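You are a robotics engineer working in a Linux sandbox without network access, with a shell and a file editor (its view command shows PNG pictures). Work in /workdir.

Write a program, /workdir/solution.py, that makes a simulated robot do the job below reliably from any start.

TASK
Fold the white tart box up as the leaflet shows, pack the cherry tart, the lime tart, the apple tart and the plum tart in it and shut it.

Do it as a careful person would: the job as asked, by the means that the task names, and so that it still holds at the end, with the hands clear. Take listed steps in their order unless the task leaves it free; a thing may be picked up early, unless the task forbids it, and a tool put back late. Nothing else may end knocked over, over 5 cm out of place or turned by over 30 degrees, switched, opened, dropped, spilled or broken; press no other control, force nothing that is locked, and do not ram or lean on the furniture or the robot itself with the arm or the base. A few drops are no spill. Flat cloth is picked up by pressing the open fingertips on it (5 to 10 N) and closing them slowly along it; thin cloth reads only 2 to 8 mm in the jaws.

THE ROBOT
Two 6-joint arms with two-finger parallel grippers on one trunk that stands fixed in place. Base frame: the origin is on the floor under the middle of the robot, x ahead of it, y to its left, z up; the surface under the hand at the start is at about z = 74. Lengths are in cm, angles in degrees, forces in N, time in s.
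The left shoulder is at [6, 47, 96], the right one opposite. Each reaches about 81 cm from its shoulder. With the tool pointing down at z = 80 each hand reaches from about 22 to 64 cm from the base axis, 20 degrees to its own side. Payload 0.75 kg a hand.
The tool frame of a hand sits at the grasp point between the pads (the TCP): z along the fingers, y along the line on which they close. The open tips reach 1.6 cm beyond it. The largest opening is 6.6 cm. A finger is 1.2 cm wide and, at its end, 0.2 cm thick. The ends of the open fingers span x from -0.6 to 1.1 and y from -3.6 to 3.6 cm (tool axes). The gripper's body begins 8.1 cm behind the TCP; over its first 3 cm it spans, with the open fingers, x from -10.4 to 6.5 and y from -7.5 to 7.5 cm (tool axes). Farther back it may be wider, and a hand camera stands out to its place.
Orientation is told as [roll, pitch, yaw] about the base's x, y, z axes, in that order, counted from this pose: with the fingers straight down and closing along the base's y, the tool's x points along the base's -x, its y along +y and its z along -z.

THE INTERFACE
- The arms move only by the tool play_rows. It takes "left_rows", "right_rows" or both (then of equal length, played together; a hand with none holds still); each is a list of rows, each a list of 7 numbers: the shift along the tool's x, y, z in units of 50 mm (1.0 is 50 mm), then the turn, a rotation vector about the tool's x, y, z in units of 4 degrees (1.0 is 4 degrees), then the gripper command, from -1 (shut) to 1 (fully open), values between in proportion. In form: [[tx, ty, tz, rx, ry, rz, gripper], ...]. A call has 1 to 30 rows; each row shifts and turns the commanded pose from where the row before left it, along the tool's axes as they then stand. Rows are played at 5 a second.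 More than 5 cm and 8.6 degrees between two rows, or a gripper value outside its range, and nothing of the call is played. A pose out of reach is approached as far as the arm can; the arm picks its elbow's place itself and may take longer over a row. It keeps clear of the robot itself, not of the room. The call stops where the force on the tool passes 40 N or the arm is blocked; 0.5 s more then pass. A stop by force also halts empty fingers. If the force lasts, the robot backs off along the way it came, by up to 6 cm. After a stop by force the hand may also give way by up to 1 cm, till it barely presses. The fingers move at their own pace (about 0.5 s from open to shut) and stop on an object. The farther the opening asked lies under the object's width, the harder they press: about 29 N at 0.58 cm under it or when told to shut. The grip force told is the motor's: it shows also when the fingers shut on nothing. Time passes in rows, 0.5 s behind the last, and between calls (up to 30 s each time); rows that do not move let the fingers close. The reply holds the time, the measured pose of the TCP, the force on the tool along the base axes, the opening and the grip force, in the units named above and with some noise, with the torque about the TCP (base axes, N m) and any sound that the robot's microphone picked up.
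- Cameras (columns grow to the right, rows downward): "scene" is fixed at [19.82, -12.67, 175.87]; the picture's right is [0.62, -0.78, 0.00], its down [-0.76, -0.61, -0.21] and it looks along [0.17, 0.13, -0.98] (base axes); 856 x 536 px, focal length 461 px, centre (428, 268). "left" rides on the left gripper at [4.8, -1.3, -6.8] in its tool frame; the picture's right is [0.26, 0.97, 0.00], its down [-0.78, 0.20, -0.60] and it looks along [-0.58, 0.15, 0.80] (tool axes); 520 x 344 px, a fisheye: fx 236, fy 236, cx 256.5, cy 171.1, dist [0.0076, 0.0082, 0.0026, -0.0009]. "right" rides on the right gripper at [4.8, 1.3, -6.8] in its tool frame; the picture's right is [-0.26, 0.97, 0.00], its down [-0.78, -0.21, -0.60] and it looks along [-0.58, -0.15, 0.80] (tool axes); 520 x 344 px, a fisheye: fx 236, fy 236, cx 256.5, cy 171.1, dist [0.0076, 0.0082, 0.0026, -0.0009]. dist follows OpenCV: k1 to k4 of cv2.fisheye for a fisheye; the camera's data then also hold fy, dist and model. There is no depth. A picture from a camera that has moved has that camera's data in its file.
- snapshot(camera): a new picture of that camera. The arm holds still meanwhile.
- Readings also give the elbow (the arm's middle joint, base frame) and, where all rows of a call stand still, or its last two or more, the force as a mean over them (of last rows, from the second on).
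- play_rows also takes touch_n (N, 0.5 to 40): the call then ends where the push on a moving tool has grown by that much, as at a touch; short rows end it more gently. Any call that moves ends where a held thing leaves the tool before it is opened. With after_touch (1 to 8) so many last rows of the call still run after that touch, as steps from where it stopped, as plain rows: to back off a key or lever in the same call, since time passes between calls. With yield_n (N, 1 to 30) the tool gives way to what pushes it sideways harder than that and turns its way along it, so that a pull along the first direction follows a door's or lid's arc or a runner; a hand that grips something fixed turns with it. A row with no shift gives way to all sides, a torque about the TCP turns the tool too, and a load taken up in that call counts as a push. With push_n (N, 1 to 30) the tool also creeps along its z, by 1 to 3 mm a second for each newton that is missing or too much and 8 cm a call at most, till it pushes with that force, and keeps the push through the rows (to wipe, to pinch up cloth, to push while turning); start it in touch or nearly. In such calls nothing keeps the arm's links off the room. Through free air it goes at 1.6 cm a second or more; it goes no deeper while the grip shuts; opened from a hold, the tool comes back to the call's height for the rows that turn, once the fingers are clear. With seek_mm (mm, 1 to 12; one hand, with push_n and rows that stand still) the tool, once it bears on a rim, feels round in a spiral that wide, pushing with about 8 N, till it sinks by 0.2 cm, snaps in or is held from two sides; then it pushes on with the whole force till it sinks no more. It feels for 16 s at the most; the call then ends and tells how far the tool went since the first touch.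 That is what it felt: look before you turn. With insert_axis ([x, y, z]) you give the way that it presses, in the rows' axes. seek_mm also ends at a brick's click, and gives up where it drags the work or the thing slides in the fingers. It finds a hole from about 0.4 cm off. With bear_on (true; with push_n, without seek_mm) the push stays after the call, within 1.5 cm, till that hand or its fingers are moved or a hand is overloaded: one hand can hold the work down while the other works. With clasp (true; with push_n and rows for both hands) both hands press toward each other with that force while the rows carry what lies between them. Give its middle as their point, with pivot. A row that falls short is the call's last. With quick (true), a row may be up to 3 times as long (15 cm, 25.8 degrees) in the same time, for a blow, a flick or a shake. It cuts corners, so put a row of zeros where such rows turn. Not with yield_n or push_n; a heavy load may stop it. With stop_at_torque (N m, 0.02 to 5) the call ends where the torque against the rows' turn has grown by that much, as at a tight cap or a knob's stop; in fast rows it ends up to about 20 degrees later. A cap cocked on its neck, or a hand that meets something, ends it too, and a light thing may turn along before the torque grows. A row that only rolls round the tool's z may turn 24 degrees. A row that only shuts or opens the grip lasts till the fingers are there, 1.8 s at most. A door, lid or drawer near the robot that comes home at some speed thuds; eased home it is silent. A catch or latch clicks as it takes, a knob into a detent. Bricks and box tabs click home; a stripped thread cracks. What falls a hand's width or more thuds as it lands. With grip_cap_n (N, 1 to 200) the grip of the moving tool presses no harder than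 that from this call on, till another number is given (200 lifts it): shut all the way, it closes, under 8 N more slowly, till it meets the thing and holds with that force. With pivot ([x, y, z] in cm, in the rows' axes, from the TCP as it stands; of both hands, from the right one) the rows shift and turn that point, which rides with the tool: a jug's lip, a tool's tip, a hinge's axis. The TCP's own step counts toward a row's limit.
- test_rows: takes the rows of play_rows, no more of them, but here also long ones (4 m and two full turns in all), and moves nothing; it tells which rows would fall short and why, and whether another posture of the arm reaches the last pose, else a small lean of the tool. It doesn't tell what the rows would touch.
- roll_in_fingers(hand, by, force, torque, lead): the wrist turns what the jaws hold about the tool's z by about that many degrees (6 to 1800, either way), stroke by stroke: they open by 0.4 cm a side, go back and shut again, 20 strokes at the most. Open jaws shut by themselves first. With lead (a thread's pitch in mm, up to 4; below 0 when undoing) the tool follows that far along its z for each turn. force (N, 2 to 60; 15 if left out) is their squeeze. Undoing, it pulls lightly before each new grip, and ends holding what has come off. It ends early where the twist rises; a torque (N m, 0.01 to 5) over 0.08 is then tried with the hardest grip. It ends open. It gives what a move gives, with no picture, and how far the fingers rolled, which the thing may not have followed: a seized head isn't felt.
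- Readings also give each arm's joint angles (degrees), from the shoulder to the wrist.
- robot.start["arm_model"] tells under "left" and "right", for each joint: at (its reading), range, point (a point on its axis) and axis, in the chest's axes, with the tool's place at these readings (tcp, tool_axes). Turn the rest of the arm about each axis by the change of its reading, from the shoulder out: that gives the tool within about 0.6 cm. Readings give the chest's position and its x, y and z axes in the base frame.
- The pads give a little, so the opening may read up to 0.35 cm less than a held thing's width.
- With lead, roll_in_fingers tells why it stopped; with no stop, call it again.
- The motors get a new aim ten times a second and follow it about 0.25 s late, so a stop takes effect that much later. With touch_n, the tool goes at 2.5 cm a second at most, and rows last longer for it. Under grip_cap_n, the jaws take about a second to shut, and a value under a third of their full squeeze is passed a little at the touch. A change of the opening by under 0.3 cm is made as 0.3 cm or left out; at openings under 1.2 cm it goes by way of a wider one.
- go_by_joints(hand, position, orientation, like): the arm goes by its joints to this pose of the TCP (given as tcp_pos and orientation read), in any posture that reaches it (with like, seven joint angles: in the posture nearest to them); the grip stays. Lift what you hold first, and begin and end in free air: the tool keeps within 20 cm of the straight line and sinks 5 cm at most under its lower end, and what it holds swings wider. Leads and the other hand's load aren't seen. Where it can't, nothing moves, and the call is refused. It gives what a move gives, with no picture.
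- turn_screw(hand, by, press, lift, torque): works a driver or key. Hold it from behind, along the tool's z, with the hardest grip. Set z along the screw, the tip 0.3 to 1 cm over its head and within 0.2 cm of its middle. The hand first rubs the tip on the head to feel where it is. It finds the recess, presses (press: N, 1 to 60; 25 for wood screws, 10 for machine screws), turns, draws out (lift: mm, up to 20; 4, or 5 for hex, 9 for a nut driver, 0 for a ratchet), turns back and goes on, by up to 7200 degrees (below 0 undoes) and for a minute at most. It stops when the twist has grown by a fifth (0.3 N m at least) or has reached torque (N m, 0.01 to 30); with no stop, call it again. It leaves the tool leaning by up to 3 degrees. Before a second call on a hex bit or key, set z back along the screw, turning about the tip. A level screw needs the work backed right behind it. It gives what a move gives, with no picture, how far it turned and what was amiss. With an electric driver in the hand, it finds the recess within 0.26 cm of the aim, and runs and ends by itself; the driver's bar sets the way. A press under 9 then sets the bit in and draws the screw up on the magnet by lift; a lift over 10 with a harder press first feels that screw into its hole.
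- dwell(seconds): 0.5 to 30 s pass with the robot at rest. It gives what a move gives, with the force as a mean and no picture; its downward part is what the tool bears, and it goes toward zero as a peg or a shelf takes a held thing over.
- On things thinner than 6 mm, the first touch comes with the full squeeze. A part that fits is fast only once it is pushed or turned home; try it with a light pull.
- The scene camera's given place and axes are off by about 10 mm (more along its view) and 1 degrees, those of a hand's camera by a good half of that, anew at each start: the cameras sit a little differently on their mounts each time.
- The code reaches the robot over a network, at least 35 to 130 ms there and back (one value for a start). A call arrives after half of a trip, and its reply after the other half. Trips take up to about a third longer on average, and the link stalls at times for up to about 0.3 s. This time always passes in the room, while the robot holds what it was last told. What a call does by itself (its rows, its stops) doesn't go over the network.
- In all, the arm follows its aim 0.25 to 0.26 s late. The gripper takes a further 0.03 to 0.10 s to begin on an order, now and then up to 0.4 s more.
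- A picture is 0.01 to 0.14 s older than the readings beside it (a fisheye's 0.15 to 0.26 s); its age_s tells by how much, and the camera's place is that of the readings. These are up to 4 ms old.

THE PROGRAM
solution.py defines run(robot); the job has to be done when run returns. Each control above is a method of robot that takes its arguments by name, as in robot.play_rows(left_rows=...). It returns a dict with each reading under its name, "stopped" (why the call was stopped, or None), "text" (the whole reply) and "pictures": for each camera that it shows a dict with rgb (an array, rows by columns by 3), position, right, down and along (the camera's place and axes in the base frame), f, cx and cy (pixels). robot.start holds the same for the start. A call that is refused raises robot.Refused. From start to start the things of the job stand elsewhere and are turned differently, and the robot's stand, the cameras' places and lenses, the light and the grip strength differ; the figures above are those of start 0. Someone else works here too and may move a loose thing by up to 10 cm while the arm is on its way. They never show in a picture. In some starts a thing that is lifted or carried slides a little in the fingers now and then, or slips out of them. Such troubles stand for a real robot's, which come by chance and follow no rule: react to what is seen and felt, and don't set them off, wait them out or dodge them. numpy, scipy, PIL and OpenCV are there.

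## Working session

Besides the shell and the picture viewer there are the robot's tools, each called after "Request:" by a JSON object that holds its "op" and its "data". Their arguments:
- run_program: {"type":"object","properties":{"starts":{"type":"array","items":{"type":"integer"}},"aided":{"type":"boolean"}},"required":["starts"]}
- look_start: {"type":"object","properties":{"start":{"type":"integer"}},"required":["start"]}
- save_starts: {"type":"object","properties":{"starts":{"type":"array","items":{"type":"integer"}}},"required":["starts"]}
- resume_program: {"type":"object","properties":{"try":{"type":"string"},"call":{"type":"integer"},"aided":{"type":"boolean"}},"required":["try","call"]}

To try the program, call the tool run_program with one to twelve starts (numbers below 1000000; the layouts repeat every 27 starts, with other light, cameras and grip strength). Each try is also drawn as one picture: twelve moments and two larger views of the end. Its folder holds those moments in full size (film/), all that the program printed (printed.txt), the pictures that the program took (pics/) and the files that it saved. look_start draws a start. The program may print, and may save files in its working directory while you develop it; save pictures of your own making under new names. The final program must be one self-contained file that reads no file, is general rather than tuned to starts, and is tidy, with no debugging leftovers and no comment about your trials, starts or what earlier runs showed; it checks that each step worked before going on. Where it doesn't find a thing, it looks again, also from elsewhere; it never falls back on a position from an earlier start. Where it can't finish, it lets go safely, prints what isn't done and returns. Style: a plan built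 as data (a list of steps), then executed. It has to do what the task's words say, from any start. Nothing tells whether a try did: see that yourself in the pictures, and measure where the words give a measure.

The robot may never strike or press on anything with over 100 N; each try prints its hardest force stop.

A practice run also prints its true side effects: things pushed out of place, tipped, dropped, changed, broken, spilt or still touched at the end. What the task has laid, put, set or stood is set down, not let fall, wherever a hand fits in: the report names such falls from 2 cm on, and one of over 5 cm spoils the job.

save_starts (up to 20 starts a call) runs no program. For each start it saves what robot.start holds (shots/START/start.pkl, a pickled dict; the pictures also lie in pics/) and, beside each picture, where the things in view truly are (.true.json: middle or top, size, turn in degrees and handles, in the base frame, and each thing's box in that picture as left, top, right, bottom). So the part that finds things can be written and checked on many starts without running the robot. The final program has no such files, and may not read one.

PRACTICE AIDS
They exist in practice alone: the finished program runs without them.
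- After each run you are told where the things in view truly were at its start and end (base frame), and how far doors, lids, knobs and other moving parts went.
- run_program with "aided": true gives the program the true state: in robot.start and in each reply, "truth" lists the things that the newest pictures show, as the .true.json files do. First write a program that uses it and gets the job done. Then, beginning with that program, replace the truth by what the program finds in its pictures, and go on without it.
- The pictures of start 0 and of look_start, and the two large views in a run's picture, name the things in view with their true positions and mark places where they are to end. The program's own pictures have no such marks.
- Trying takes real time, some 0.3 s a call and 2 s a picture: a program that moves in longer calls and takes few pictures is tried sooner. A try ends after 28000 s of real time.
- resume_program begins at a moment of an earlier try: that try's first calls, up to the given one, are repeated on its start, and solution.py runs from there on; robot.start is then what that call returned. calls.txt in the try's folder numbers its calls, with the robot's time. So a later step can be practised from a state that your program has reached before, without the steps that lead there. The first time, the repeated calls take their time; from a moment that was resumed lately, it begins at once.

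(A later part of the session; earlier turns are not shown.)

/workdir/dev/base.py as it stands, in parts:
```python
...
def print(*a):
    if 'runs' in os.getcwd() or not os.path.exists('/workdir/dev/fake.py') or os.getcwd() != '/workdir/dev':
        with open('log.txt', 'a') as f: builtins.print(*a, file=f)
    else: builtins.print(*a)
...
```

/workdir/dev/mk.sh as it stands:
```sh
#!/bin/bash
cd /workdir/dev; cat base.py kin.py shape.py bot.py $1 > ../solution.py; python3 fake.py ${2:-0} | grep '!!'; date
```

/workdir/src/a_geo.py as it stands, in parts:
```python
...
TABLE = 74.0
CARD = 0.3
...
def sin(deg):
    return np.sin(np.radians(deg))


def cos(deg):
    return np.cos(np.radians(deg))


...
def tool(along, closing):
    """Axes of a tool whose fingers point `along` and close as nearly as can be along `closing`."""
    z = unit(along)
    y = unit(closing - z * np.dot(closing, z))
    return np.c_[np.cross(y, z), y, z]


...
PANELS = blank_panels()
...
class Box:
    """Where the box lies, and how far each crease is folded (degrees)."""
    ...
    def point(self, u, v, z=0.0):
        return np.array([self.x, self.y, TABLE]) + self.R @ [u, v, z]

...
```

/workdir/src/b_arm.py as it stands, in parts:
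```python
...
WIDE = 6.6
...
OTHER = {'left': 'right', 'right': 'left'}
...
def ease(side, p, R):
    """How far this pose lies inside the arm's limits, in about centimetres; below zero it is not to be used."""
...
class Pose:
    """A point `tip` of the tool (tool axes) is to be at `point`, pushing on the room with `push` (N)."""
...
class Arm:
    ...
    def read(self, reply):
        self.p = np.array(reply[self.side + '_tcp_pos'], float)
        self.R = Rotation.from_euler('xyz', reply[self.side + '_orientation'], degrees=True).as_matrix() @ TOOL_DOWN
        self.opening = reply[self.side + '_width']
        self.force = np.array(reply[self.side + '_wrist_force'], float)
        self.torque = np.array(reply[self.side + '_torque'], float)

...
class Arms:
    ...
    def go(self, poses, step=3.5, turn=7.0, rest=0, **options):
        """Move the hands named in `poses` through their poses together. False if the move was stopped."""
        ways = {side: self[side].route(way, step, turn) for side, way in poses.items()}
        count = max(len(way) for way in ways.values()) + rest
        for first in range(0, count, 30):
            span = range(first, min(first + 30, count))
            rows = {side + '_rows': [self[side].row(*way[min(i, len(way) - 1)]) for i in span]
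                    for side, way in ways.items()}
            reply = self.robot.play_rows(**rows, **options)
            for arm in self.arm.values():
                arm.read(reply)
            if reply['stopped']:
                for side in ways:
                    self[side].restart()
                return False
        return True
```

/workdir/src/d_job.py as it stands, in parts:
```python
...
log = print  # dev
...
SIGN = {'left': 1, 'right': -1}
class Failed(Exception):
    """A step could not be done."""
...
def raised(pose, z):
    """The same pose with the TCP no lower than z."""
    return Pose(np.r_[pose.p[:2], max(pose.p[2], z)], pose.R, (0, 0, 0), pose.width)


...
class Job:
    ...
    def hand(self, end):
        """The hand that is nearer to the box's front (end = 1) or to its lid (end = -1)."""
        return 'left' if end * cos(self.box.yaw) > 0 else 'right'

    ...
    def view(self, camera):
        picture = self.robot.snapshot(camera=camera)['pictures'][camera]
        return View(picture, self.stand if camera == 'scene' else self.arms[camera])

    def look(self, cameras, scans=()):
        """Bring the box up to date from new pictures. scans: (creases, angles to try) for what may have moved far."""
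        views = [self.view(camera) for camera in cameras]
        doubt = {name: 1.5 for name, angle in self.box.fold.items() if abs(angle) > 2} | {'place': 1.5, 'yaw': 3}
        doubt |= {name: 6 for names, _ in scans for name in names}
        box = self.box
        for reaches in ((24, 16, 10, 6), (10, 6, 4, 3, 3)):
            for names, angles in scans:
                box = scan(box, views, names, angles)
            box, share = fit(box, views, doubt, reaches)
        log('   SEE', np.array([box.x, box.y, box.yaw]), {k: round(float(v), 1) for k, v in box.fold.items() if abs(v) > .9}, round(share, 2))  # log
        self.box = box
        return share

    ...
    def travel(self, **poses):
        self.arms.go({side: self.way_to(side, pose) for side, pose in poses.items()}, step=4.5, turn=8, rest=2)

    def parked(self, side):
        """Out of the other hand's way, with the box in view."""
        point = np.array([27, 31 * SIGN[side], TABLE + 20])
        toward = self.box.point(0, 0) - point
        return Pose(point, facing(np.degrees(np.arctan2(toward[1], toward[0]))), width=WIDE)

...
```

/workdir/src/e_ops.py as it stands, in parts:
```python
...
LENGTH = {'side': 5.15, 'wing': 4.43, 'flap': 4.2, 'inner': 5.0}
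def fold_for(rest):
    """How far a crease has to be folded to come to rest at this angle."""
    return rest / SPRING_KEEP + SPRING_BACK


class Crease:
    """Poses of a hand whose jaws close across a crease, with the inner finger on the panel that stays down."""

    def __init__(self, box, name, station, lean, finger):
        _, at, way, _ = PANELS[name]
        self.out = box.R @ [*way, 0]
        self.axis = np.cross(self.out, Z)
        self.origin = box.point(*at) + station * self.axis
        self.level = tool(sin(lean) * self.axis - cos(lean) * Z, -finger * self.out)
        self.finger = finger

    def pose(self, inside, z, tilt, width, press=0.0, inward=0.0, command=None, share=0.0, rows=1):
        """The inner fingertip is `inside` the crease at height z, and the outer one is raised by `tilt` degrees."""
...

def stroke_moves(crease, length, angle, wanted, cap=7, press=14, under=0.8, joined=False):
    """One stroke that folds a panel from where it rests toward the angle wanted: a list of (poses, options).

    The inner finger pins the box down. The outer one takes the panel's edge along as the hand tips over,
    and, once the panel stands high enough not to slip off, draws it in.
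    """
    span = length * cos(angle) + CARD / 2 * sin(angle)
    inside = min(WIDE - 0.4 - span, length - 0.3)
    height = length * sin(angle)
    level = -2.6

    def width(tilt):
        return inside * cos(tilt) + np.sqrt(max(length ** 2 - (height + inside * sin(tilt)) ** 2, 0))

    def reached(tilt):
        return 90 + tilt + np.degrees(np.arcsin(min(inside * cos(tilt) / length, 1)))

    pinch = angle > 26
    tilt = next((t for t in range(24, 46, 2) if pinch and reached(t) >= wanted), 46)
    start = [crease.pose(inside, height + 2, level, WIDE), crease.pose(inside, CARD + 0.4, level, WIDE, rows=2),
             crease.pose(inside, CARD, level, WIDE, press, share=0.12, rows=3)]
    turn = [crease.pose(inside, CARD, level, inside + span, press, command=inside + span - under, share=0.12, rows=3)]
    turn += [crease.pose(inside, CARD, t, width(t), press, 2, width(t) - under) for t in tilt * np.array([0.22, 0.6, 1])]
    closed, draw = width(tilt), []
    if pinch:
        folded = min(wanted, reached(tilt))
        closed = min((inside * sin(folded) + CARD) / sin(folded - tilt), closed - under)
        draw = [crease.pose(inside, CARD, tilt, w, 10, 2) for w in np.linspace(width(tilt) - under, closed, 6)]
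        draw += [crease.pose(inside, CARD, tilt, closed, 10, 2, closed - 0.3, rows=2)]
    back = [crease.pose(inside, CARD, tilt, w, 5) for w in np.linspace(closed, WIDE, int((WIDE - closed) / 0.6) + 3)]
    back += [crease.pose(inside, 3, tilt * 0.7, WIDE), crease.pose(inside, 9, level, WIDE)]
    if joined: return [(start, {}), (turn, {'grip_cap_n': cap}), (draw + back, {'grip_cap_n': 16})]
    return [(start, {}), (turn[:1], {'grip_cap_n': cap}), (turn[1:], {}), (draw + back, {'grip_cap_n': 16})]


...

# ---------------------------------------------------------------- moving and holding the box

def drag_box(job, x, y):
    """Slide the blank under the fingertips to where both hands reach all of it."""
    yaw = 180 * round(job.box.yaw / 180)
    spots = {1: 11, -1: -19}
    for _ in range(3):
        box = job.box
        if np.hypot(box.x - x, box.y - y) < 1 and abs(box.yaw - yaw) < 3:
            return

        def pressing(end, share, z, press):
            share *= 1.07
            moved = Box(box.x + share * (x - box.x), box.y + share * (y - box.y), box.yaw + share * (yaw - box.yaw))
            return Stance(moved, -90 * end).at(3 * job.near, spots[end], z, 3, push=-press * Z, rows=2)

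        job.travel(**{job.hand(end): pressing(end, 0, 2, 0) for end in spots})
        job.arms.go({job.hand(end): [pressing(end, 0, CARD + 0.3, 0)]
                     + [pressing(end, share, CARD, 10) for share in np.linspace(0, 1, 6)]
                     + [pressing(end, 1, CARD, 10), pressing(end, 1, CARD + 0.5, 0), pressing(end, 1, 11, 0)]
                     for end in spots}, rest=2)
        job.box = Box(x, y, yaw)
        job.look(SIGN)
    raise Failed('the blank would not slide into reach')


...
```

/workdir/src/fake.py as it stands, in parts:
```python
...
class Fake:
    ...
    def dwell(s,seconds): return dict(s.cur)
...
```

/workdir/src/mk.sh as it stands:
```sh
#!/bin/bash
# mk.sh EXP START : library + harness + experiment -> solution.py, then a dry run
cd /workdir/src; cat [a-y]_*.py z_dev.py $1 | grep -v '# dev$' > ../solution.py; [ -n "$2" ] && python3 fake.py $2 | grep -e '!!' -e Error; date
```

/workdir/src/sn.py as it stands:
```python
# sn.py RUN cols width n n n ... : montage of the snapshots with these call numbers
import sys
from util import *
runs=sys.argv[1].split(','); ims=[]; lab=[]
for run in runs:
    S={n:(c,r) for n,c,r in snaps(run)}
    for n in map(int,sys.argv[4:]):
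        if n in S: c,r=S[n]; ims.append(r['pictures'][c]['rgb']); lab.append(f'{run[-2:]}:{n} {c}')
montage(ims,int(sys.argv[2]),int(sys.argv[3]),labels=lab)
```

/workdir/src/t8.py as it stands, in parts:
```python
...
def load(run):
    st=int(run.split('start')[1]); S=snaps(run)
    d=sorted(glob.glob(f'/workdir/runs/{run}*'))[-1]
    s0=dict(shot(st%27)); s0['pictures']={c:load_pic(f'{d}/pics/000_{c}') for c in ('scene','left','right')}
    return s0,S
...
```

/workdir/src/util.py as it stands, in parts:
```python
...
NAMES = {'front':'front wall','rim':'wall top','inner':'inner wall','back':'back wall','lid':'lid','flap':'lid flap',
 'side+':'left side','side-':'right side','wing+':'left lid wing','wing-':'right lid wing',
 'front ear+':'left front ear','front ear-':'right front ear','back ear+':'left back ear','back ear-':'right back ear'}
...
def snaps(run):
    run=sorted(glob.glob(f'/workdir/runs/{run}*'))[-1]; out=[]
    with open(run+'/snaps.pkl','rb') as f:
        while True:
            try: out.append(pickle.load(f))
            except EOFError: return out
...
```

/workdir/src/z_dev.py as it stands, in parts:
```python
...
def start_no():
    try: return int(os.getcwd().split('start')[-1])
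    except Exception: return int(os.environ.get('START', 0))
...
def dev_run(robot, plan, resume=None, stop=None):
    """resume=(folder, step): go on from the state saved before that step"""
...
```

Request:
{"op": "run_program", "data": {"starts": [19,46,73,100], "aided": true}}

```text
start 19: the program ran to its end; ended at 103 s after 63 calls; force stops 0; side effects: none; picture: runs/028_start19/film.png
truly, at the start (base frame, cm): white tart box middle [46.2, 0.7, 74.1], turned 179.0 degrees; cherry tart middle [32.0, 30.9, 74.9], turned 63.0 degrees; white tart box inside top [46.2, 0.5, 74.3], turned 179.0 degrees; lime tart middle [30.0, -32.7, 74.9], turned 111.0 degrees; apple tart middle [50.0, 27.5, 74.9], turned 12.0 degrees; plum tart middle [62.6, -31.4, 74.9], turned 45.0 degrees; white tart box right back ear middle [35.3, -9.8, 74.1], turned to 0.0 degrees (shut 90.0, open 0.0); white tart box right front ear middle [35.7, 11.7, 74.1], turned to -0.0 degrees (shut 90.0, open 0.0); white tart box right lid wing middle [36.1, -20.4, 74.1], turned to 0.0 degrees (shut 90.0, open 0.0); white tart box back wall middle [46.0, -10.0, 74.1], turned to -0.0 degrees (shut 90.0, open 0.0); white tart box right side middle [35.5, 0.9, 74.1], turned to -0.0 degrees (shut 90.0, open 0.0); white tart box lid middle [45.7, -20.2, 74.1], turned to 0.0 degrees (shut 90.0, open 0.0); white tart box inner wall middle [46.6, 17.1, 74.1], turned to 0.0 degrees (shut 90.0, open 0.0); white tart box wall top middle [46.5, 14.3, 74.1], turned to -0.0 degrees (shut 90.0, open 0.0); white tart box front wall middle [46.4, 11.4, 74.1], turned to -0.0 degrees (shut 90.0, open 0.0); white tart box lid flap middle [45.5, -30.0, 74.1], turned to 0.0 degrees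 (shut 90.0, open 0.0)
truly, at the end (base frame, cm): white tart box middle [37.3, 2.4, 74.2], turned -179.0 degrees; cherry tart middle [32.0, 30.9, 74.9], turned 63.0 degrees; white tart box inside top [37.3, 2.2, 74.3], turned -179.0 degrees; lime tart middle [30.0, -32.7, 74.9], turned 111.0 degrees; apple tart middle [50.0, 27.5, 74.9], turned 12.0 degrees; plum tart middle [62.6, -31.4, 74.9], turned 45.0 degrees; white tart box right lid wing middle [28.4, -19.1, 75.1], turned to 29.1 degrees (shut 90.0, open 0.0); white tart box lid middle [37.8, -18.5, 74.1], turned to 0.0 degrees (shut 90.0, open 0.0); white tart box lid flap middle [38.1, -28.0, 75.3], turned to 32.3 degrees (shut 90.0, open 0.0); white tart box right back ear middle [26.9, -8.5, 74.2], turned to 0.3 degrees (shut 90.0, open 0.0); white tart box back wall middle [37.6, -8.3, 74.2], turned to 0.1 degrees (shut 90.0, open 0.0); white tart box left lid wing middle [47.2, -18.6, 75.3], turned to 34.3 degrees (shut 90.0, open 0.0); hand wheel middle [30.3, 44.8, 75.7], turned -90.0 degrees; white tart box right side middle [26.6, 2.1, 74.2], turned to 0.1 degrees (shut 90.0, open 0.0); white tart box left back ear middle [48.2, -8.0, 74.8], turned to -0.0 degrees (shut 90.0, open 0.0); drain bung middle [41.8, 42.0, 77.1], turned -90.0 degrees
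truly, parts that move: white tart box right back ear turns from 90 (shut) to 0 (open) degrees: 0 at the start, 0 to 0.3 on the way, 0.3 at the end; white tart box right front ear turns from 90 (shut) to 0 (open) degrees: -0 at the start, -0 to -0 on the way, 0 at the end; white tart box right lid wing turns from 90 (shut) to 0 (open) degrees: 0 at the start, 0 to 64.7 on the way, 29.1 at the end; white tart box back wall turns from 90 (shut) to 0 (open) degrees: -0 at the start, -0 to 0.2 on the way, 0.1 at the end; white tart box right side turns from 90 (shut) to 0 (open) degrees: -0 at the start, -0 to 0.1 on the way, 0.1 at the end; white tart box lid turns from 90 (shut) to 0 (open) degrees: 0 at the start, -0.2 to 0.1 on the way, 0 at the end; white tart box inner wall turns from 90 (shut) to 0 (open) degrees: 0 at the start, 0 to 47.3 on the way, 19.5 at the end; white tart box wall top turns from 90 (shut) to 0 (open) degrees: -0 at the start, -0 to 10.6 on the way, 2.2 at the end

start 46: the program ran to its end; ended at 94 s after 58 calls; force stops 0; side effects: none; picture: runs/028_start46/film.png
truly, at the start (base frame, cm): white tart box middle [46.2, 0.7, 74.1], turned 179.0 degrees; cherry tart middle [32.0, 30.9, 74.9], turned 63.0 degrees; white tart box inside top [46.2, 0.5, 74.3], turned 179.0 degrees; lime tart middle [30.0, -32.7, 74.9], turned 111.0 degrees; apple tart middle [50.0, 27.5, 74.9], turned 12.0 degrees; plum tart middle [62.6, -31.4, 74.9], turned 45.0 degrees; white tart box right front ear middle [35.7, 11.7, 74.1], turned to -0.0 degrees (shut 90.0, open 0.0); white tart box right side middle [35.5, 0.9, 74.1], turned to -0.0 degrees (shut 90.0, open 0.0); white tart box wall top middle [46.5, 14.3, 74.1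], turned to -0.0 degrees (shut 90.0, open 0.0); white tart box front wall middle [46.4, 11.4, 74.1], turned to -0.0 degrees (shut 90.0, open 0.0); white tart box inner wall middle [46.6, 17.1, 74.1], turned to 0.0 degrees (shut 90.0, open 0.0); white tart box right lid wing middle [36.1, -20.4, 74.1], turned to 0.0 degrees (shut 90.0, open 0.0); white tart box right back ear middle [35.3, -9.8, 74.1], turned to 0.0 degrees (shut 90.0, open 0.0); white tart box lid middle [45.7, -20.2, 74.1], turned to 0.0 degrees (shut 90.0, open 0.0); white tart box back wall middle [46.0, -10.0, 74.1], turned to -0.0 degrees (shut 90.0, open 0.0); white tart box lid flap middle [45.5, -30.0, 74.1], turned to 0.0 degrees (shut 90.0, open 0.0)
truly, at the end (base frame, cm): white tart box middle [37.5, 2.5, 74.2], turned 179.0 degrees; cherry tart middle [32.0, 30.9, 74.9], turned 63.0 degrees; white tart box inside top [37.5, 2.4, 74.3], turned 179.0 degrees; lime tart middle [30.0, -32.7, 74.9], turned 111.0 degrees; apple tart middle [50.0, 27.5, 74.9], turned 12.0 degrees; plum tart middle [62.6, -31.4, 74.9], turned 45.0 degrees; white tart box right lid wing middle [27.9, -18.6, 75.1], turned to 30.4 degrees (shut 90.0, open 0.0); white tart box lid middle [37.3, -18.4, 74.1], turned to 0.0 degrees (shut 90.0, open 0.0); white tart box lid flap middle [37.3, -27.8, 75.2], turned to 31.5 degrees (shut 90.0, open 0.0); white tart box right back ear middle [26.7, -8.1, 74.2], turned to 0.2 degrees (shut 90.0, open 0.0); white tart box back wall middle [37.4, -8.2, 74.1], turned to 0.1 degrees (shut 90.0, open 0.0); white tart box left lid wing middle [46.6, -18.8, 75.3], turned to 35.5 degrees (shut 90.0, open 0.0); hand wheel middle [30.3, 44.8, 75.7], turned -90.0 degrees; white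 tart box right side middle [26.8, 2.6, 74.2], turned to 0.2 degrees (shut 90.0, open 0.0); white tart box left back ear middle [48.1, -8.2, 74.7], turned to -0.0 degrees (shut 90.0, open 0.0); drain bung middle [41.8, 42.0, 77.1], turned -90.0 degrees
truly, parts that move: white tart box right front ear turns from 90 (shut) to 0 (open) degrees: -0 at the start, -0 to 0.2 on the way, 0.2 at the end; white tart box right side turns from 90 (shut) to 0 (open) degrees: -0 at the start, -0 to 0.2 on the way, 0.2 at the end; white tart box wall top turns from 90 (shut) to 0 (open) degrees: -0 at the start, -0 to 5.5 on the way, 1.3 at the end; white tart box front wall turns from 90 (shut) to 0 (open) degrees: -0 at the start, -0.6 to 0.2 on the way, -0.6 at the end; white tart box inner wall turns from 90 (shut) to 0 (open) degrees: 0 at the start, 0 to 53.5 on the way, 27.3 at the end; white tart box right lid wing turns from 90 (shut) to 0 (open) degrees: 0 at the start, 0 to 66.9 on the way, 30.4 at the end; white tart box right back ear turns from 90 (shut) to 0 (open) degrees: 0 at the start, 0 to 0.2 on the way, 0.2 at the end; white tart box lid turns from 90 (shut) to 0 (open) degrees: 0 at the start, 0 to 0 on the way, 0 at the end

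start 73: the program ran to its end; ended at 125 s after 77 calls; force stops 0; side effects: none; picture: runs/028_start73/film.png
truly, at the start (base frame, cm): white tart box middle [46.2, 0.7, 74.1], turned 179.0 degrees; cherry tart middle [32.0, 30.9, 74.9], turned 63.0 degrees; white tart box inside top [46.2, 0.5, 74.3], turned 179.0 degrees; lime tart middle [30.0, -32.7, 74.9], turned 111.0 degrees; apple tart middle [50.0, 27.5, 74.9], turned 12.0 degrees; plum tart middle [62.6, -31.4, 74.9], turned 45.0 degrees; white tart box right front ear middle [35.7, 11.7, 74.1], turned to -0.0 degrees (shut 90.0, open 0.0); white tart box right side middle [35.5, 0.9, 74.1], turned to -0.0 degrees (shut 90.0, open 0.0); white tart box front wall middle [46.4, 11.4, 74.1], turned to -0.0 degrees (shut 90.0, open 0.0); white tart box wall top middle [46.5, 14.3, 74.1], turned to -0.0 degrees (shut 90.0, open 0.0); white tart box inner wall middle [46.6, 17.1, 74.1], turned to 0.0 degrees (shut 90.0, open 0.0); white tart box right back ear middle [35.3, -9.8, 74.1], turned to 0.0 degrees (shut 90.0, open 0.0); white tart box left front ear middle [57.1, 11.2, 74.1], turned to -0.0 degrees (shut 90.0, open 0.0); white tart box right lid wing middle [36.1, -20.4, 74.1], turned to 0.0 degrees (shut 90.0, open 0.0); white tart box back wall middle [46.0, -10.0, 74.1], turned to -0.0 degrees (shut 90.0, open 0.0); white tart box left side middle [56.9, 0.4, 74.1], turned to -0.0 degrees (shut 90.0, open 0.0)
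truly, at the end (base frame, cm): white tart box middle [36.3, 2.1, 74.2], turned 175.0 degrees; cherry tart middle [32.0, 30.9, 74.9], turned 63.0 degrees; white tart box inside top [36.3, 2.0, 74.3], turned 175.0 degrees; lime tart middle [30.0, -32.7, 74.9], turned 111.0 degrees; apple tart middle [50.0, 27.5, 74.9], turned 12.0 degrees; plum tart middle [62.6, -31.4, 74.9], turned 45.0 degrees; white tart box right lid wing middle [24.9, -18.2, 74.2], turned to 1.3 degrees (shut 90.0, open 0.0); white tart box lid middle [34.5, -18.7, 74.1], turned to 0.0 degrees (shut 90.0, open 0.0); white tart box lid flap middle [33.7, -28.1, 75.3], turned to 31.7 degrees (shut 90.0, open 0.0); white tart box right back ear middle [24.7, -7.6, 74.2], turned to 0.8 degrees (shut 90.0, open 0.0); white tart box back wall middle [35.4, -8.5, 74.2], turned to -0.0 degrees (shut 90.0, open 0.0); white tart box left lid wing middle [44.1, -19.9, 74.2], turned to 0.5 degrees (shut 90.0, open 0.0); hand wheel middle [30.3, 44.8, 75.7], turned -90.0 degrees; white tart box right side middle [25.6, 3.0, 74.2], turned to 0.2 degrees (shut 90.0, open 0.0); white tart box left back ear middle [46.0, -9.4, 74.2], turned to 0.6 degrees (shut 90.0, open 0.0); drain bung middle [41.8, 42.0, 77.1], turned -90.0 degrees
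truly, parts that move: white tart box right front ear turns from 90 (shut) to 0 (open) degrees: -0 at the start, -0 to 0.1 on the way, 0 at the end; white tart box right side turns from 90 (shut) to 0 (open) degrees: -0 at the start, -0 to 0.2 on the way, 0.2 at the end; white tart box front wall turns from 90 (shut) to 0 (open) degrees: -0 at the start, -0.2 to 0.1 on the way, -0 at the end; white tart box wall top turns from 90 (shut) to 0 (open) degrees: -0 at the start, -0 to 10.9 on the way, 2 at the end; white tart box inner wall turns from 90 (shut) to 0 (open) degrees: 0 at the start, -0.1 to 45.6 on the way, 18.2 at the end; white tart box right back ear turns from 90 (shut) to 0 (open) degrees: 0 at the start, 0 to 0.9 on the way, 0.8 at the end; white tart box left front ear turns from 90 (shut) to 0 (open) degrees: -0 at the start, -0 to 0.2 on the way, 0 at the end; white tart box right lid wing turns from 90 (shut) to 0 (open) degrees: 0 at the start, 0 to 1.3 on the way, 1.3 at the end

start 100: the program ran to its end; ended at 92 s after 58 calls; force stops 0; side effects: tart box lid is still touched; picture: runs/028_start100/film.png
truly, at the start (base frame, cm): white tart box middle [46.2, 0.7, 74.1], turned 179.0 degrees; cherry tart middle [32.0, 30.9, 74.9], turned 63.0 degrees; white tart box inside top [46.2, 0.5, 74.3], turned 179.0 degrees; lime tart middle [30.0, -32.7, 74.9], turned 111.0 degrees; apple tart middle [50.0, 27.5, 74.9], turned 12.0 degrees; plum tart middle [62.6, -31.4, 74.9], turned 45.0 degrees; white tart box right lid wing middle [36.1, -20.4, 74.1], turned to 0.0 degrees (shut 90.0, open 0.0); white tart box right back ear middle [35.3, -9.8, 74.1], turned to 0.0 degrees (shut 90.0, open 0.0); white tart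 box right front ear middle [35.7, 11.7, 74.1], turned to -0.0 degrees (shut 90.0, open 0.0); white tart box right side middle [35.5, 0.9, 74.1], turned to -0.0 degrees (shut 90.0, open 0.0); white tart box lid middle [45.7, -20.2, 74.1], turned to 0.0 degrees (shut 90.0, open 0.0); white tart box back wall middle [46.0, -10.0, 74.1], turned to -0.0 degrees (shut 90.0, open 0.0); white tart box front wall middle [46.4, 11.4, 74.1], turned to -0.0 degrees (shut 90.0, open 0.0); white tart box wall top middle [46.5, 14.3, 74.1], turned to -0.0 degrees (shut 90.0, open 0.0); white tart box lid flap middle [45.5, -30.0, 74.1], turned to 0.0 degrees (shut 90.0, open 0.0); white tart box inner wall middle [46.6, 17.1, 74.1], turned to 0.0 degrees (shut 90.0, open 0.0)
truly, at the end (base frame, cm): white tart box middle [34.7, 1.9, 87.9], turned 179.0 degrees; cherry tart middle [32.0, 30.9, 74.9], turned 63.0 degrees; white tart box inside top [34.6, 1.8, 88.0], turned 179.0 degrees; lime tart middle [30.0, -32.7, 74.9], turned 111.0 degrees; apple tart middle [50.0, 27.5, 74.9], turned 12.0 degrees; plum tart middle [62.6, -31.4, 74.9], turned 45.0 degrees; white tart box right lid wing middle [28.6, -19.2, 80.4], turned to 32.2 degrees (shut 90.0, open 0.0); white tart box lid middle [33.8, -19.0, 88.3], turned to -3.5 degrees (shut 90.0, open 0.0); white tart box lid flap middle [32.9, -28.4, 88.7], turned to 30.0 degrees (shut 90.0, open 0.0); white tart box right back ear middle [29.0, -8.7, 78.8], turned to 0.2 degrees (shut 90.0, open 0.0); white tart box back wall middle [33.9, -8.8, 88.3], turned to -1.8 degrees (shut 90.0, open 0.0); white tart box left lid wing middle [37.8, -19.3, 97.0], turned to 11.6 degrees (shut 90.0, open 0.0); white tart box inner wall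 middle [35.3, 18.3, 87.7], turned to 18.6 degrees (shut 90.0, open 0.0); white tart box wall top middle [35.8, 15.5, 87.4], turned to 0.9 degrees (shut 90.0, open 0.0); white tart box left back ear middle [38.3, -8.7, 98.0], turned to -0.4 degrees (shut 90.0, open 0.0); white tart box front wall middle [35.6, 12.6, 87.5], turned to -0.1 degrees (shut 90.0, open 0.0)
truly, parts that move: white tart box right lid wing turns from 90 (shut) to 0 (open) degrees: 0 at the start, 0 to 65.6 on the way, 32.2 at the end; white tart box right back ear turns from 90 (shut) to 0 (open) degrees: 0 at the start, 0 to 0.2 on the way, 0.2 at the end; white tart box right front ear turns from 90 (shut) to 0 (open) degrees: -0 at the start, -0 to 0.4 on the way, 0.3 at the end; white tart box right side turns from 90 (shut) to 0 (open) degrees: -0 at the start, -0 to 0.7 on the way, 0.7 at the end; white tart box lid turns from 90 (shut) to 0 (open) degrees: 0 at the start, -3.5 to 0.1 on the way, -3.5 at the end; white tart box back wall turns from 90 (shut) to 0 (open) degrees: -0 at the start, -1.8 to 0.1 on the way, -1.8 at the end; white tart box front wall turns from 90 (shut) to 0 (open) degrees: -0 at the start, -0.4 to 0.4 on the way, -0.1 at the end; white tart box wall top turns from 90 (shut) to 0 (open) degrees: -0 at the start, -0 to 7.3 on the way, 0.9 at the end
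```

```bash
cd /workdir/runs; for s in 19 46 73 100; do echo == $s; grep -e RESULT -e '!!' 028_start$s/log.txt | cut -c1-150; done; for s in 19 46; do awk '/STEP 2/,/STEP 3/' 028_start$s/log.txt | grep '^\[' | cut -c1-170 | sed 's/want//' | tail -n +3; done; tail -9 028_start100/log.txt | cut -c1-200
```

```text
== 19
RESULT side+ 0 14.5 [38.74  2.86  3.18]
RESULT inner 0 0.1 [38.55  2.71  2.34]
RESULT inner 1 19.6 [38.22  2.63  1.24]
RESULT flap 0 32.5 [38.13  2.79  1.22]
RESULT wing+ 0 8.0 [37.97  2.67  0.9 ]
RESULT wing+ 1 34.4 [37.34  2.51  1.39]
RESULT wing- 0 29.1 [37.5   2.48  1.46]
== 46
RESULT side+ 0 13.0 [38.38  2.87  2.12]
RESULT inner 0 27.3 [38.2   2.75  1.01]
RESULT flap 0 31.5 [38.13  2.69  0.92]
RESULT wing+ 0 8.2 [37.93  2.56  1.08]
RESULT wing+ 1 35.5 [37.63  2.51 -0.  ]
RESULT wing- 0 30.4 [37.71  2.49 -0.12]
== 73
RESULT side+ 0 0.0 [38.34  3.14  0.63]
RESULT side+ 1 0.1 [38.16  3.36  1.17]
RESULT inner 0 0.7 [37.03  2.45 -3.78]
RESULT inner 1 18.2 [36.78  2.21 -5.01]
RESULT flap 0 31.8 [36.71  2.22 -5.01]
RESULT wing+ 0 1.3 [36.59  2.1  -4.48]
RESULT wing+ 1 0.5 [36.51  1.99 -4.31]
RESULT wing- 0 0.3 [36.48  1.92 -4.64]
   !! ["right hand out of reach, approached as far as the arm can: row 6 (row 6: the arm would meet the robot's body; short by 0.5 cm and 1.0 degrees)
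RESULT wing- 1 1.3 [36.55  2.04 -4.65]
== 100
RESULT side+ 0 10.3 [38.27  3.04  1.82]
RESULT inner 0 18.7 [38.01  2.38  0.75]
RESULT flap 0 30.3 [37.96  2.46  0.92]
RESULT wing+ 0 0.3 [37.39  2.32  1.17]
RESULT wing+ 1 11.6 [36.8   2.15  0.77]
RESULT wing- 0 32.2 [37.7   3.02  0.97]
[20] t=28 l  [7.89 6.5  0.26] off [0.13 0.16 0.08] r [0.3 0.2 0. ] F [-1.  0. 24.] T [ 0.14 -0.45  0.33] w 6.48 gf 0.0
[21] t=32 l  [7.1 6.5 0.3] off [-0.02  0.12 -0.01] r [-0.5  1.1  1.3] F [ 2.  1. 22.] T [ 0.13  0.26 -0.06] w 5.13 gf 0.0
[22] t=35 l  [7.1 6.5 9. ] off [ 0.05 -0.05 -0.21] r [0.4 0.5 0.1] F [-10.   9.   0.] T [ 0.02 -0.1   0.12] w 6.6 gf 0.1
[20] t=28 l  [7.89 6.5  0.26] off [-0.01  0.26 -0.03] r [0.6 0.3 0.1] F [-6.  4. 23.] T [ 0.08 -0.45  0.18] w 6.51 gf 0.0
[21] t=31 l  [7.1 6.5 0.3] off [ 0.01  0.16 -0.23] r [-1.1  1.4  1.7] F [ 6. -2. 19.] T [0.09 0.1  0.06] w 4.94 gf 0.1
[22] t=34 l  [7.1 6.5 9. ] off [ 0.01 -0.07 -0.27] r [0.2 0.6 0.2] F [-11.   9.   0.] T [-0.01 -0.1   0.09] w 6.59 gf 0.0
   [53] right TRUTH ([36.7, 2.1, 74.2], 1.0, 0) {'flap': 30.1, 'wing+': 11.6}
   SEE [36.83  2.08  0.92] {'rim': 1.0, 'inner': 19.2, 'flap': 29.2, 'side+': 10.1, 'wing+': 10.0} 0.92
[54] t=86 r want [ -6.67 -23.     0.26] off [-0.07 -0.15  0.18] r [-0.2 -0.  -0.1] F [ 2.  1. 25.] T [-0.1   0.74  0.18] w 6.59 gf 0.0
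[55] t=89 r want [ -5.88 -23.     0.3 ] off [-0.12 -0.01  0.07] r [-0.1 -0.2  0.9] F [-8. -3. 23.] T [-0.11  0.26  0.07] w 4.94 gf 31.0
[56] t=92 r want [ -5.88 -23.     9.  ] off [-0.18 -0.12  0.03] r [-0.1  0.2  0.1] F [ 4.  3. -2.] T [-0.14  0.15  0.02] w 6.59 gf 0.0
   [57] right TRUTH ([34.8, 1.9, 87.9], -1.0, 62) {'inner': 18.6, 'back': -1.8, 'lid': -3.5, 'flap': 30.0, 'wing+': 11.6, 'wing-': 32.2}
   [58] left TRUTH ([34.8, 1.9, 87.9], -1.0, 63) {'inner': 18.6, 'back': -1.8, 'lid': -3.5, 'flap': 30.0, 'wing+': 11.6, 'wing-': 32.2}
RESULT wing- 0 32.2 [37.7   3.02  0.97]
STEP 7 after call 58 t=92
```

```bash
cd /workdir/src; python3 sn.py 028_start100 2 520 57 58; ls ../runs/028_start100/film
```

```text
(1040, 344)
00_0s.png
01_6s.png
02_21s.png
03_28s.png
04_34s.png
05_46s.png
06_52s.png
07_64s.png
08_70s.png
09_75s.png
10_89s.png
11_92s.png
```

View /tmp/m.png

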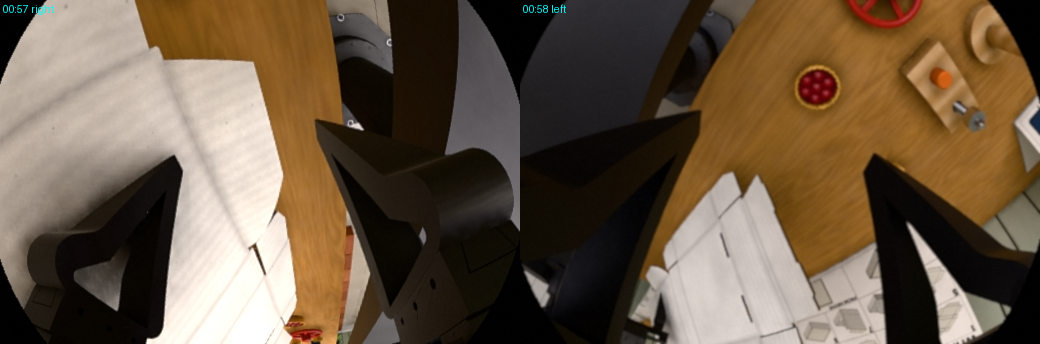

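```bash
cd /workdir/src; cat >> util.py <<'EOF'
class _Un(pickle.Unpickler):
    def persistent_load(self, name): return self.G[name]
def load_state(run,k,G):
    u=_Un(open(sorted(glob.glob(f'/workdir/runs/{run}*'))[-1]+f'/state{k}.pkl','rb')); u.G=G; return u.load()[1]
def truth_folds(r,old=None):
    T={t['name']:t for t in r.get('truth') or []}
    return (old or {})|{k:T['white tart box '+v]['now'] for k,v in NAMES.items() if 'white tart box '+v in T}
class Replay:
    """a robot that serves recorded snapshots"""
    def __init__(s,job,S): s.job,s.S=job,list(S); job.robot=s
    def snapshot(s,camera):
        n,c,r=s.S.pop(0); assert c==camera,(n,c,camera)
        for a in s.job.arms.arm.values(): a.read(r)
        return r
EOF
cat > t11.py <<'EOF'
from e_ops import *
import d_job; d_job.log=lambda *a:0
from util import *
for run in ('028_start19','028_start46','028_start73','028_start100'):
    S=snaps(run); L=open(f'/workdir/runs/{run}/log.txt').read().split('\n')
    for i,l in enumerate(L):
        if l.startswith('STEP'): step=int(l.split()[1]); job=load_state(run,step,globals())
        if l.startswith('RESULT'):
            name=l.split()[1]; ns=[int(L[i-k].split(']')[0].split('[')[1]) for k in (2,1)]; P=[s for s in S if s[0] in ns]; out=[]
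            box0=job.box
            for sel in (P[:1],P):
                job.box=box0; Replay(job,sel); t=time.time(); sh=job.look([s[1] for s in sel],[([name],np.arange(0,100,3))]); out.append((round(float(job.box.fold[name]),1),round(float(sh),2)))
            print(run,name,l.split()[3],out,round(time.time()-t,1))
EOF
python3 t11.py
```

```text
028_start19 side+ 14.5 [(14.1, 0.71), (13.3, 0.85)] 0.2
028_start19 inner 0.1 [(1.0, 0.7), (0.4, 0.89)] 0.2
028_start19 inner 19.6 [(22.6, 0.72), (21.3, 0.89)] 0.2
028_start19 flap 32.5 [(32.5, 1.0), (32.7, 0.95)] 0.2
028_start19 wing+ 8.0 [(13.1, 0.87), (8.3, 0.91)] 0.2
028_start19 wing+ 34.4 [(36.3, 0.87), (35.3, 0.91)] 0.2
028_start19 wing- 29.1 [(30.5, 0.9), (30.7, 0.92)] 0.2
028_start46 side+ 13.0 [(17.1, 0.71), (11.9, 0.86)] 0.2
028_start46 inner 27.3 [(29.8, 0.76), (28.3, 0.9)] 0.2
028_start46 flap 31.5 [(30.6, 0.82), (31.5, 0.89)] 0.2
028_start46 wing+ 8.2 [(11.1, 0.86), (8.2, 0.89)] 0.2
028_start46 wing+ 35.5 [(36.9, 0.86), (35.9, 0.89)] 0.2
028_start46 wing- 30.4 [(31.3, 0.9), (31.2, 0.91)] 0.2
028_start73 side+ 0.0 [(28.8, 0.83), (-0.6, 0.9)] 0.2
028_start73 side+ 0.1 [(28.0, 0.86), (-0.7, 0.9)] 0.2
028_start73 inner 0.7 [(29.5, 0.67), (0.4, 0.94)] 0.2
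028_start73 inner 18.2 [(20.7, 0.87), (20.0, 0.93)] 0.2
028_start73 flap 31.8 [(30.8, 0.98), (31.2, 0.95)] 0.2
028_start73 wing+ 1.3 [(21.1, 0.82), (0.7, 0.89)] 0.2
028_start73 wing+ 0.5 [(1.2, 0.84), (-0.3, 0.89)] 0.2
028_start73 wing- 0.3 [(28.0, 0.8), (27.5, 0.87)] 0.2
028_start73 wing- 1.3 [(35.6, 0.8), (26.0, 0.88)] 0.2
028_start100 side+ 10.3 [(21.2, 0.76), (9.8, 0.85)] 0.2
028_start100 inner 18.7 [(21.9, 0.77), (19.3, 0.9)] 0.2
028_start100 flap 30.3 [(29.4, 0.78), (30.0, 0.9)] 0.2
028_start100 wing+ 0.3 [(0.0, 0.87), (-0.9, 0.9)] 0.2
028_start100 wing+ 11.6 [(18.7, 0.87), (12.6, 0.89)] 0.2
028_start100 wing- 32.2 [(57.2, 0.12), (60.2, 0.07)] 0.2
```

```bash
cd /workdir/src; python3 - <<'EOF'
s=open('e_ops.py').read()
s=s.replace('''    def __init__(self, box, name, station, lean, finger):
        _, at, way, _ = PANELS[name]
        self.out = box.R @ [*way, 0]
        self.axis = np.cross(self.out, Z)
        self.origin = box.point(*at) + station * self.axis
        self.level = tool(sin(lean) * self.axis - cos(lean) * Z, -finger * self.out)
''','''    def __init__(self, box, name, station, finger):
        _, at, way, _ = PANELS[name]
        self.out = box.R @ [*way, 0]
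        self.axis = np.cross(self.out, Z)
        self.origin = box.point(*np.where(way, at, station))
        self.level = tool(-Z, -finger * self.out)
''')
s=s.replace(", cap=7, press=14, under=0.8, joined=False):","):").replace("    level = -2.6\n","    level, press, under = -2.6, 14, 0.8\n")
s=s.replace("range(24, 46, 2) if pinch and reached(t) >= wanted), 46)","range(24, 44, 2) if pinch and reached(t) >= wanted), 44)")
i=s.index("    back += [crease.pose(inside, 3"); j=s.index("# ---------------------------------------------------------------- moving and")
s=s[:i]+'''    back += [crease.pose(inside, 3, tilt * 0.7, WIDE), crease.pose(inside, 8, tilt * 0.3, WIDE), crease.pose(9, 11, 0, WIDE)]
    return [(start, {}), (turn, {'grip_cap_n': 9}), (draw + back, {'grip_cap_n': 14})]


def crease_panel(job, name, rest, end, station):
    """Fold a panel up from the table, stroke by stroke, until it stays at the angle `rest`."""
    side, length = job.hand(end), LENGTH[name.strip('+-')]

    def merit(finger):
        crease = Crease(job.box, name, station, finger)
        room = min(ease(side, pose.p, pose.R) for pose in (crease.pose(1, CARD, tilt, WIDE) for tilt in (0, 22, 44)))
        return min(room, 1) + 0.3 * np.sign(crease.level[:, 0] @ (crease.origin - job.box.point(0, -5)))

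    finger = max((1, -1), key=merit)
    job.park(OTHER[side])
    job.travel(**{side: Crease(job.box, name, station, finger).pose(9, 11, 0, WIDE)})
    job.look(SIGN)
    for _ in range(8):
        if job.box.fold[name] > rest - 6:
            return
        crease = Crease(job.box, name, station, finger)
        job.travel(**{side: crease.pose(1, length * sin(job.box.fold[name]) + 2, 0, WIDE)})
        for poses, options in stroke_moves(crease, length, job.box.fold[name], fold_for(rest)):
            if not job.arms.go({side: poses}, **options):
                job.let_go(side)
                break
        job.look(SIGN, [([name], np.arange(0, 100, 3))])
    raise Failed(f'the {name} would not fold')


'''+s[j:]
s=s.replace("        job.travel(**{side: crease.pose(1, length * sin(job.box.fold[name]) + 2, 0, WIDE)})\n","")
s=s.replace("    start = [crease.pose(inside, height + 2, level, WIDE), ","    start = [crease.pose(inside, height + 4, level, WIDE), ")
open('e_ops.py','w').write(s)
s=open('d_job.py').read()
s=s.replace('''    def parked(self''','''    def let_go(self, side):
        """Open a hand and lift it straight up from wherever it is."""
        arm = self.arms[side]
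        here = Pose(*arm.want, (0, 0, 0), WIDE, rows=3)
        for _ in range(2):
            if self.arms.go({side: [here, raised(here, TABLE + 12)]}, step=2, rest=2):
                return
        raise Failed(f'the {side} hand is caught')

    def parked(self''')
s=s.replace('''        views = [self.view(camera) for camera in cameras]
''','''        self.robot.dwell(seconds=0.5)
        views = [self.view(camera) for camera in cameras]
''') if 0 else s
open('d_job.py','w').write(s)
s=open('e_ops.py').read()
s=s.replace("crease.pose(9, 11, 0, WIDE)]\n    return","crease.pose(9, 11, 0, WIDE)]\n    back += back[-1:] * 2\n    return")
open('e_ops.py','w').write(s)
s=open('b_arm.py').read()
s=s.replace("""            if reply['stopped']:
""","""            if reply['stopped'] or 'out of reach' in reply['text']:
""")
open('b_arm.py','w').write(s)
EOF
cat > x3.py <<'EOF'
def park(job, end): job.park(job.hand(end))
def press_test(job):
    side = 'right'; job.park('left')
    for tilt, press, slide in ((0, 26, 0), (44, 18, 0), (44, 26, 0), (44, 18, 1), (44, 18, -1), (44, 26, 1), (44, 26, -1), (20, 26, 1), (55, 26, 1)):
        c = Crease(job.box, 'wing+', -21, 1)
        job.travel(right=c.pose(7, 2, tilt, WIDE))
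        job.arms.go({side: [c.pose(7, .7, tilt, WIDE, rows=2), c.pose(7, CARD, tilt, WIDE, press, rows=3), c.pose(7 + slide, CARD, tilt, WIDE, press, 8 * slide, rows=3)]}, rest=4)
        job.arms.go({side: [c.pose(7, 4, tilt, WIDE, rows=3)]}, rest=2)
        log('RESULT', tilt, press, slide); job.look([side])
PLAN = [(find_box,), (drag_box, 38.3, 3), (crease_panel, 'side+', 80, 1, 6.5), (drag_box, 40, 2.5), (crease_panel, 'side-', 80, 1, 4),
        (park, 1), (hold, -1, 0, -4), (fold_ear, 1, 1), (fold_ear, 1, -1), (park, -1), (hold, 1, 0, 4), (fold_ear, -1, 1), (fold_ear, -1, -1), (park, 1), (park, -1)]
if start_no() == 100: PLAN = [(find_box,), (press_test,)]
def run(robot): dev_run(robot, PLAN)
EOF
python3 - <<'EOF'
s=open('/workdir/src/e_ops.py').read()
s=s.replace("job.box = Box(x, y, yaw)\n","job.box = Box(x, y, yaw, box.fold)\n")
open('/workdir/src/e_ops.py','w').write(s)
EOF
./mk.sh x3.py 16; ./mk.sh x3.py 100
```

```text
!! sim time 146.60000000000002
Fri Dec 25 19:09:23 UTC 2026
!! sim time 74.80000000000001
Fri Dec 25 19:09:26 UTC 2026
```

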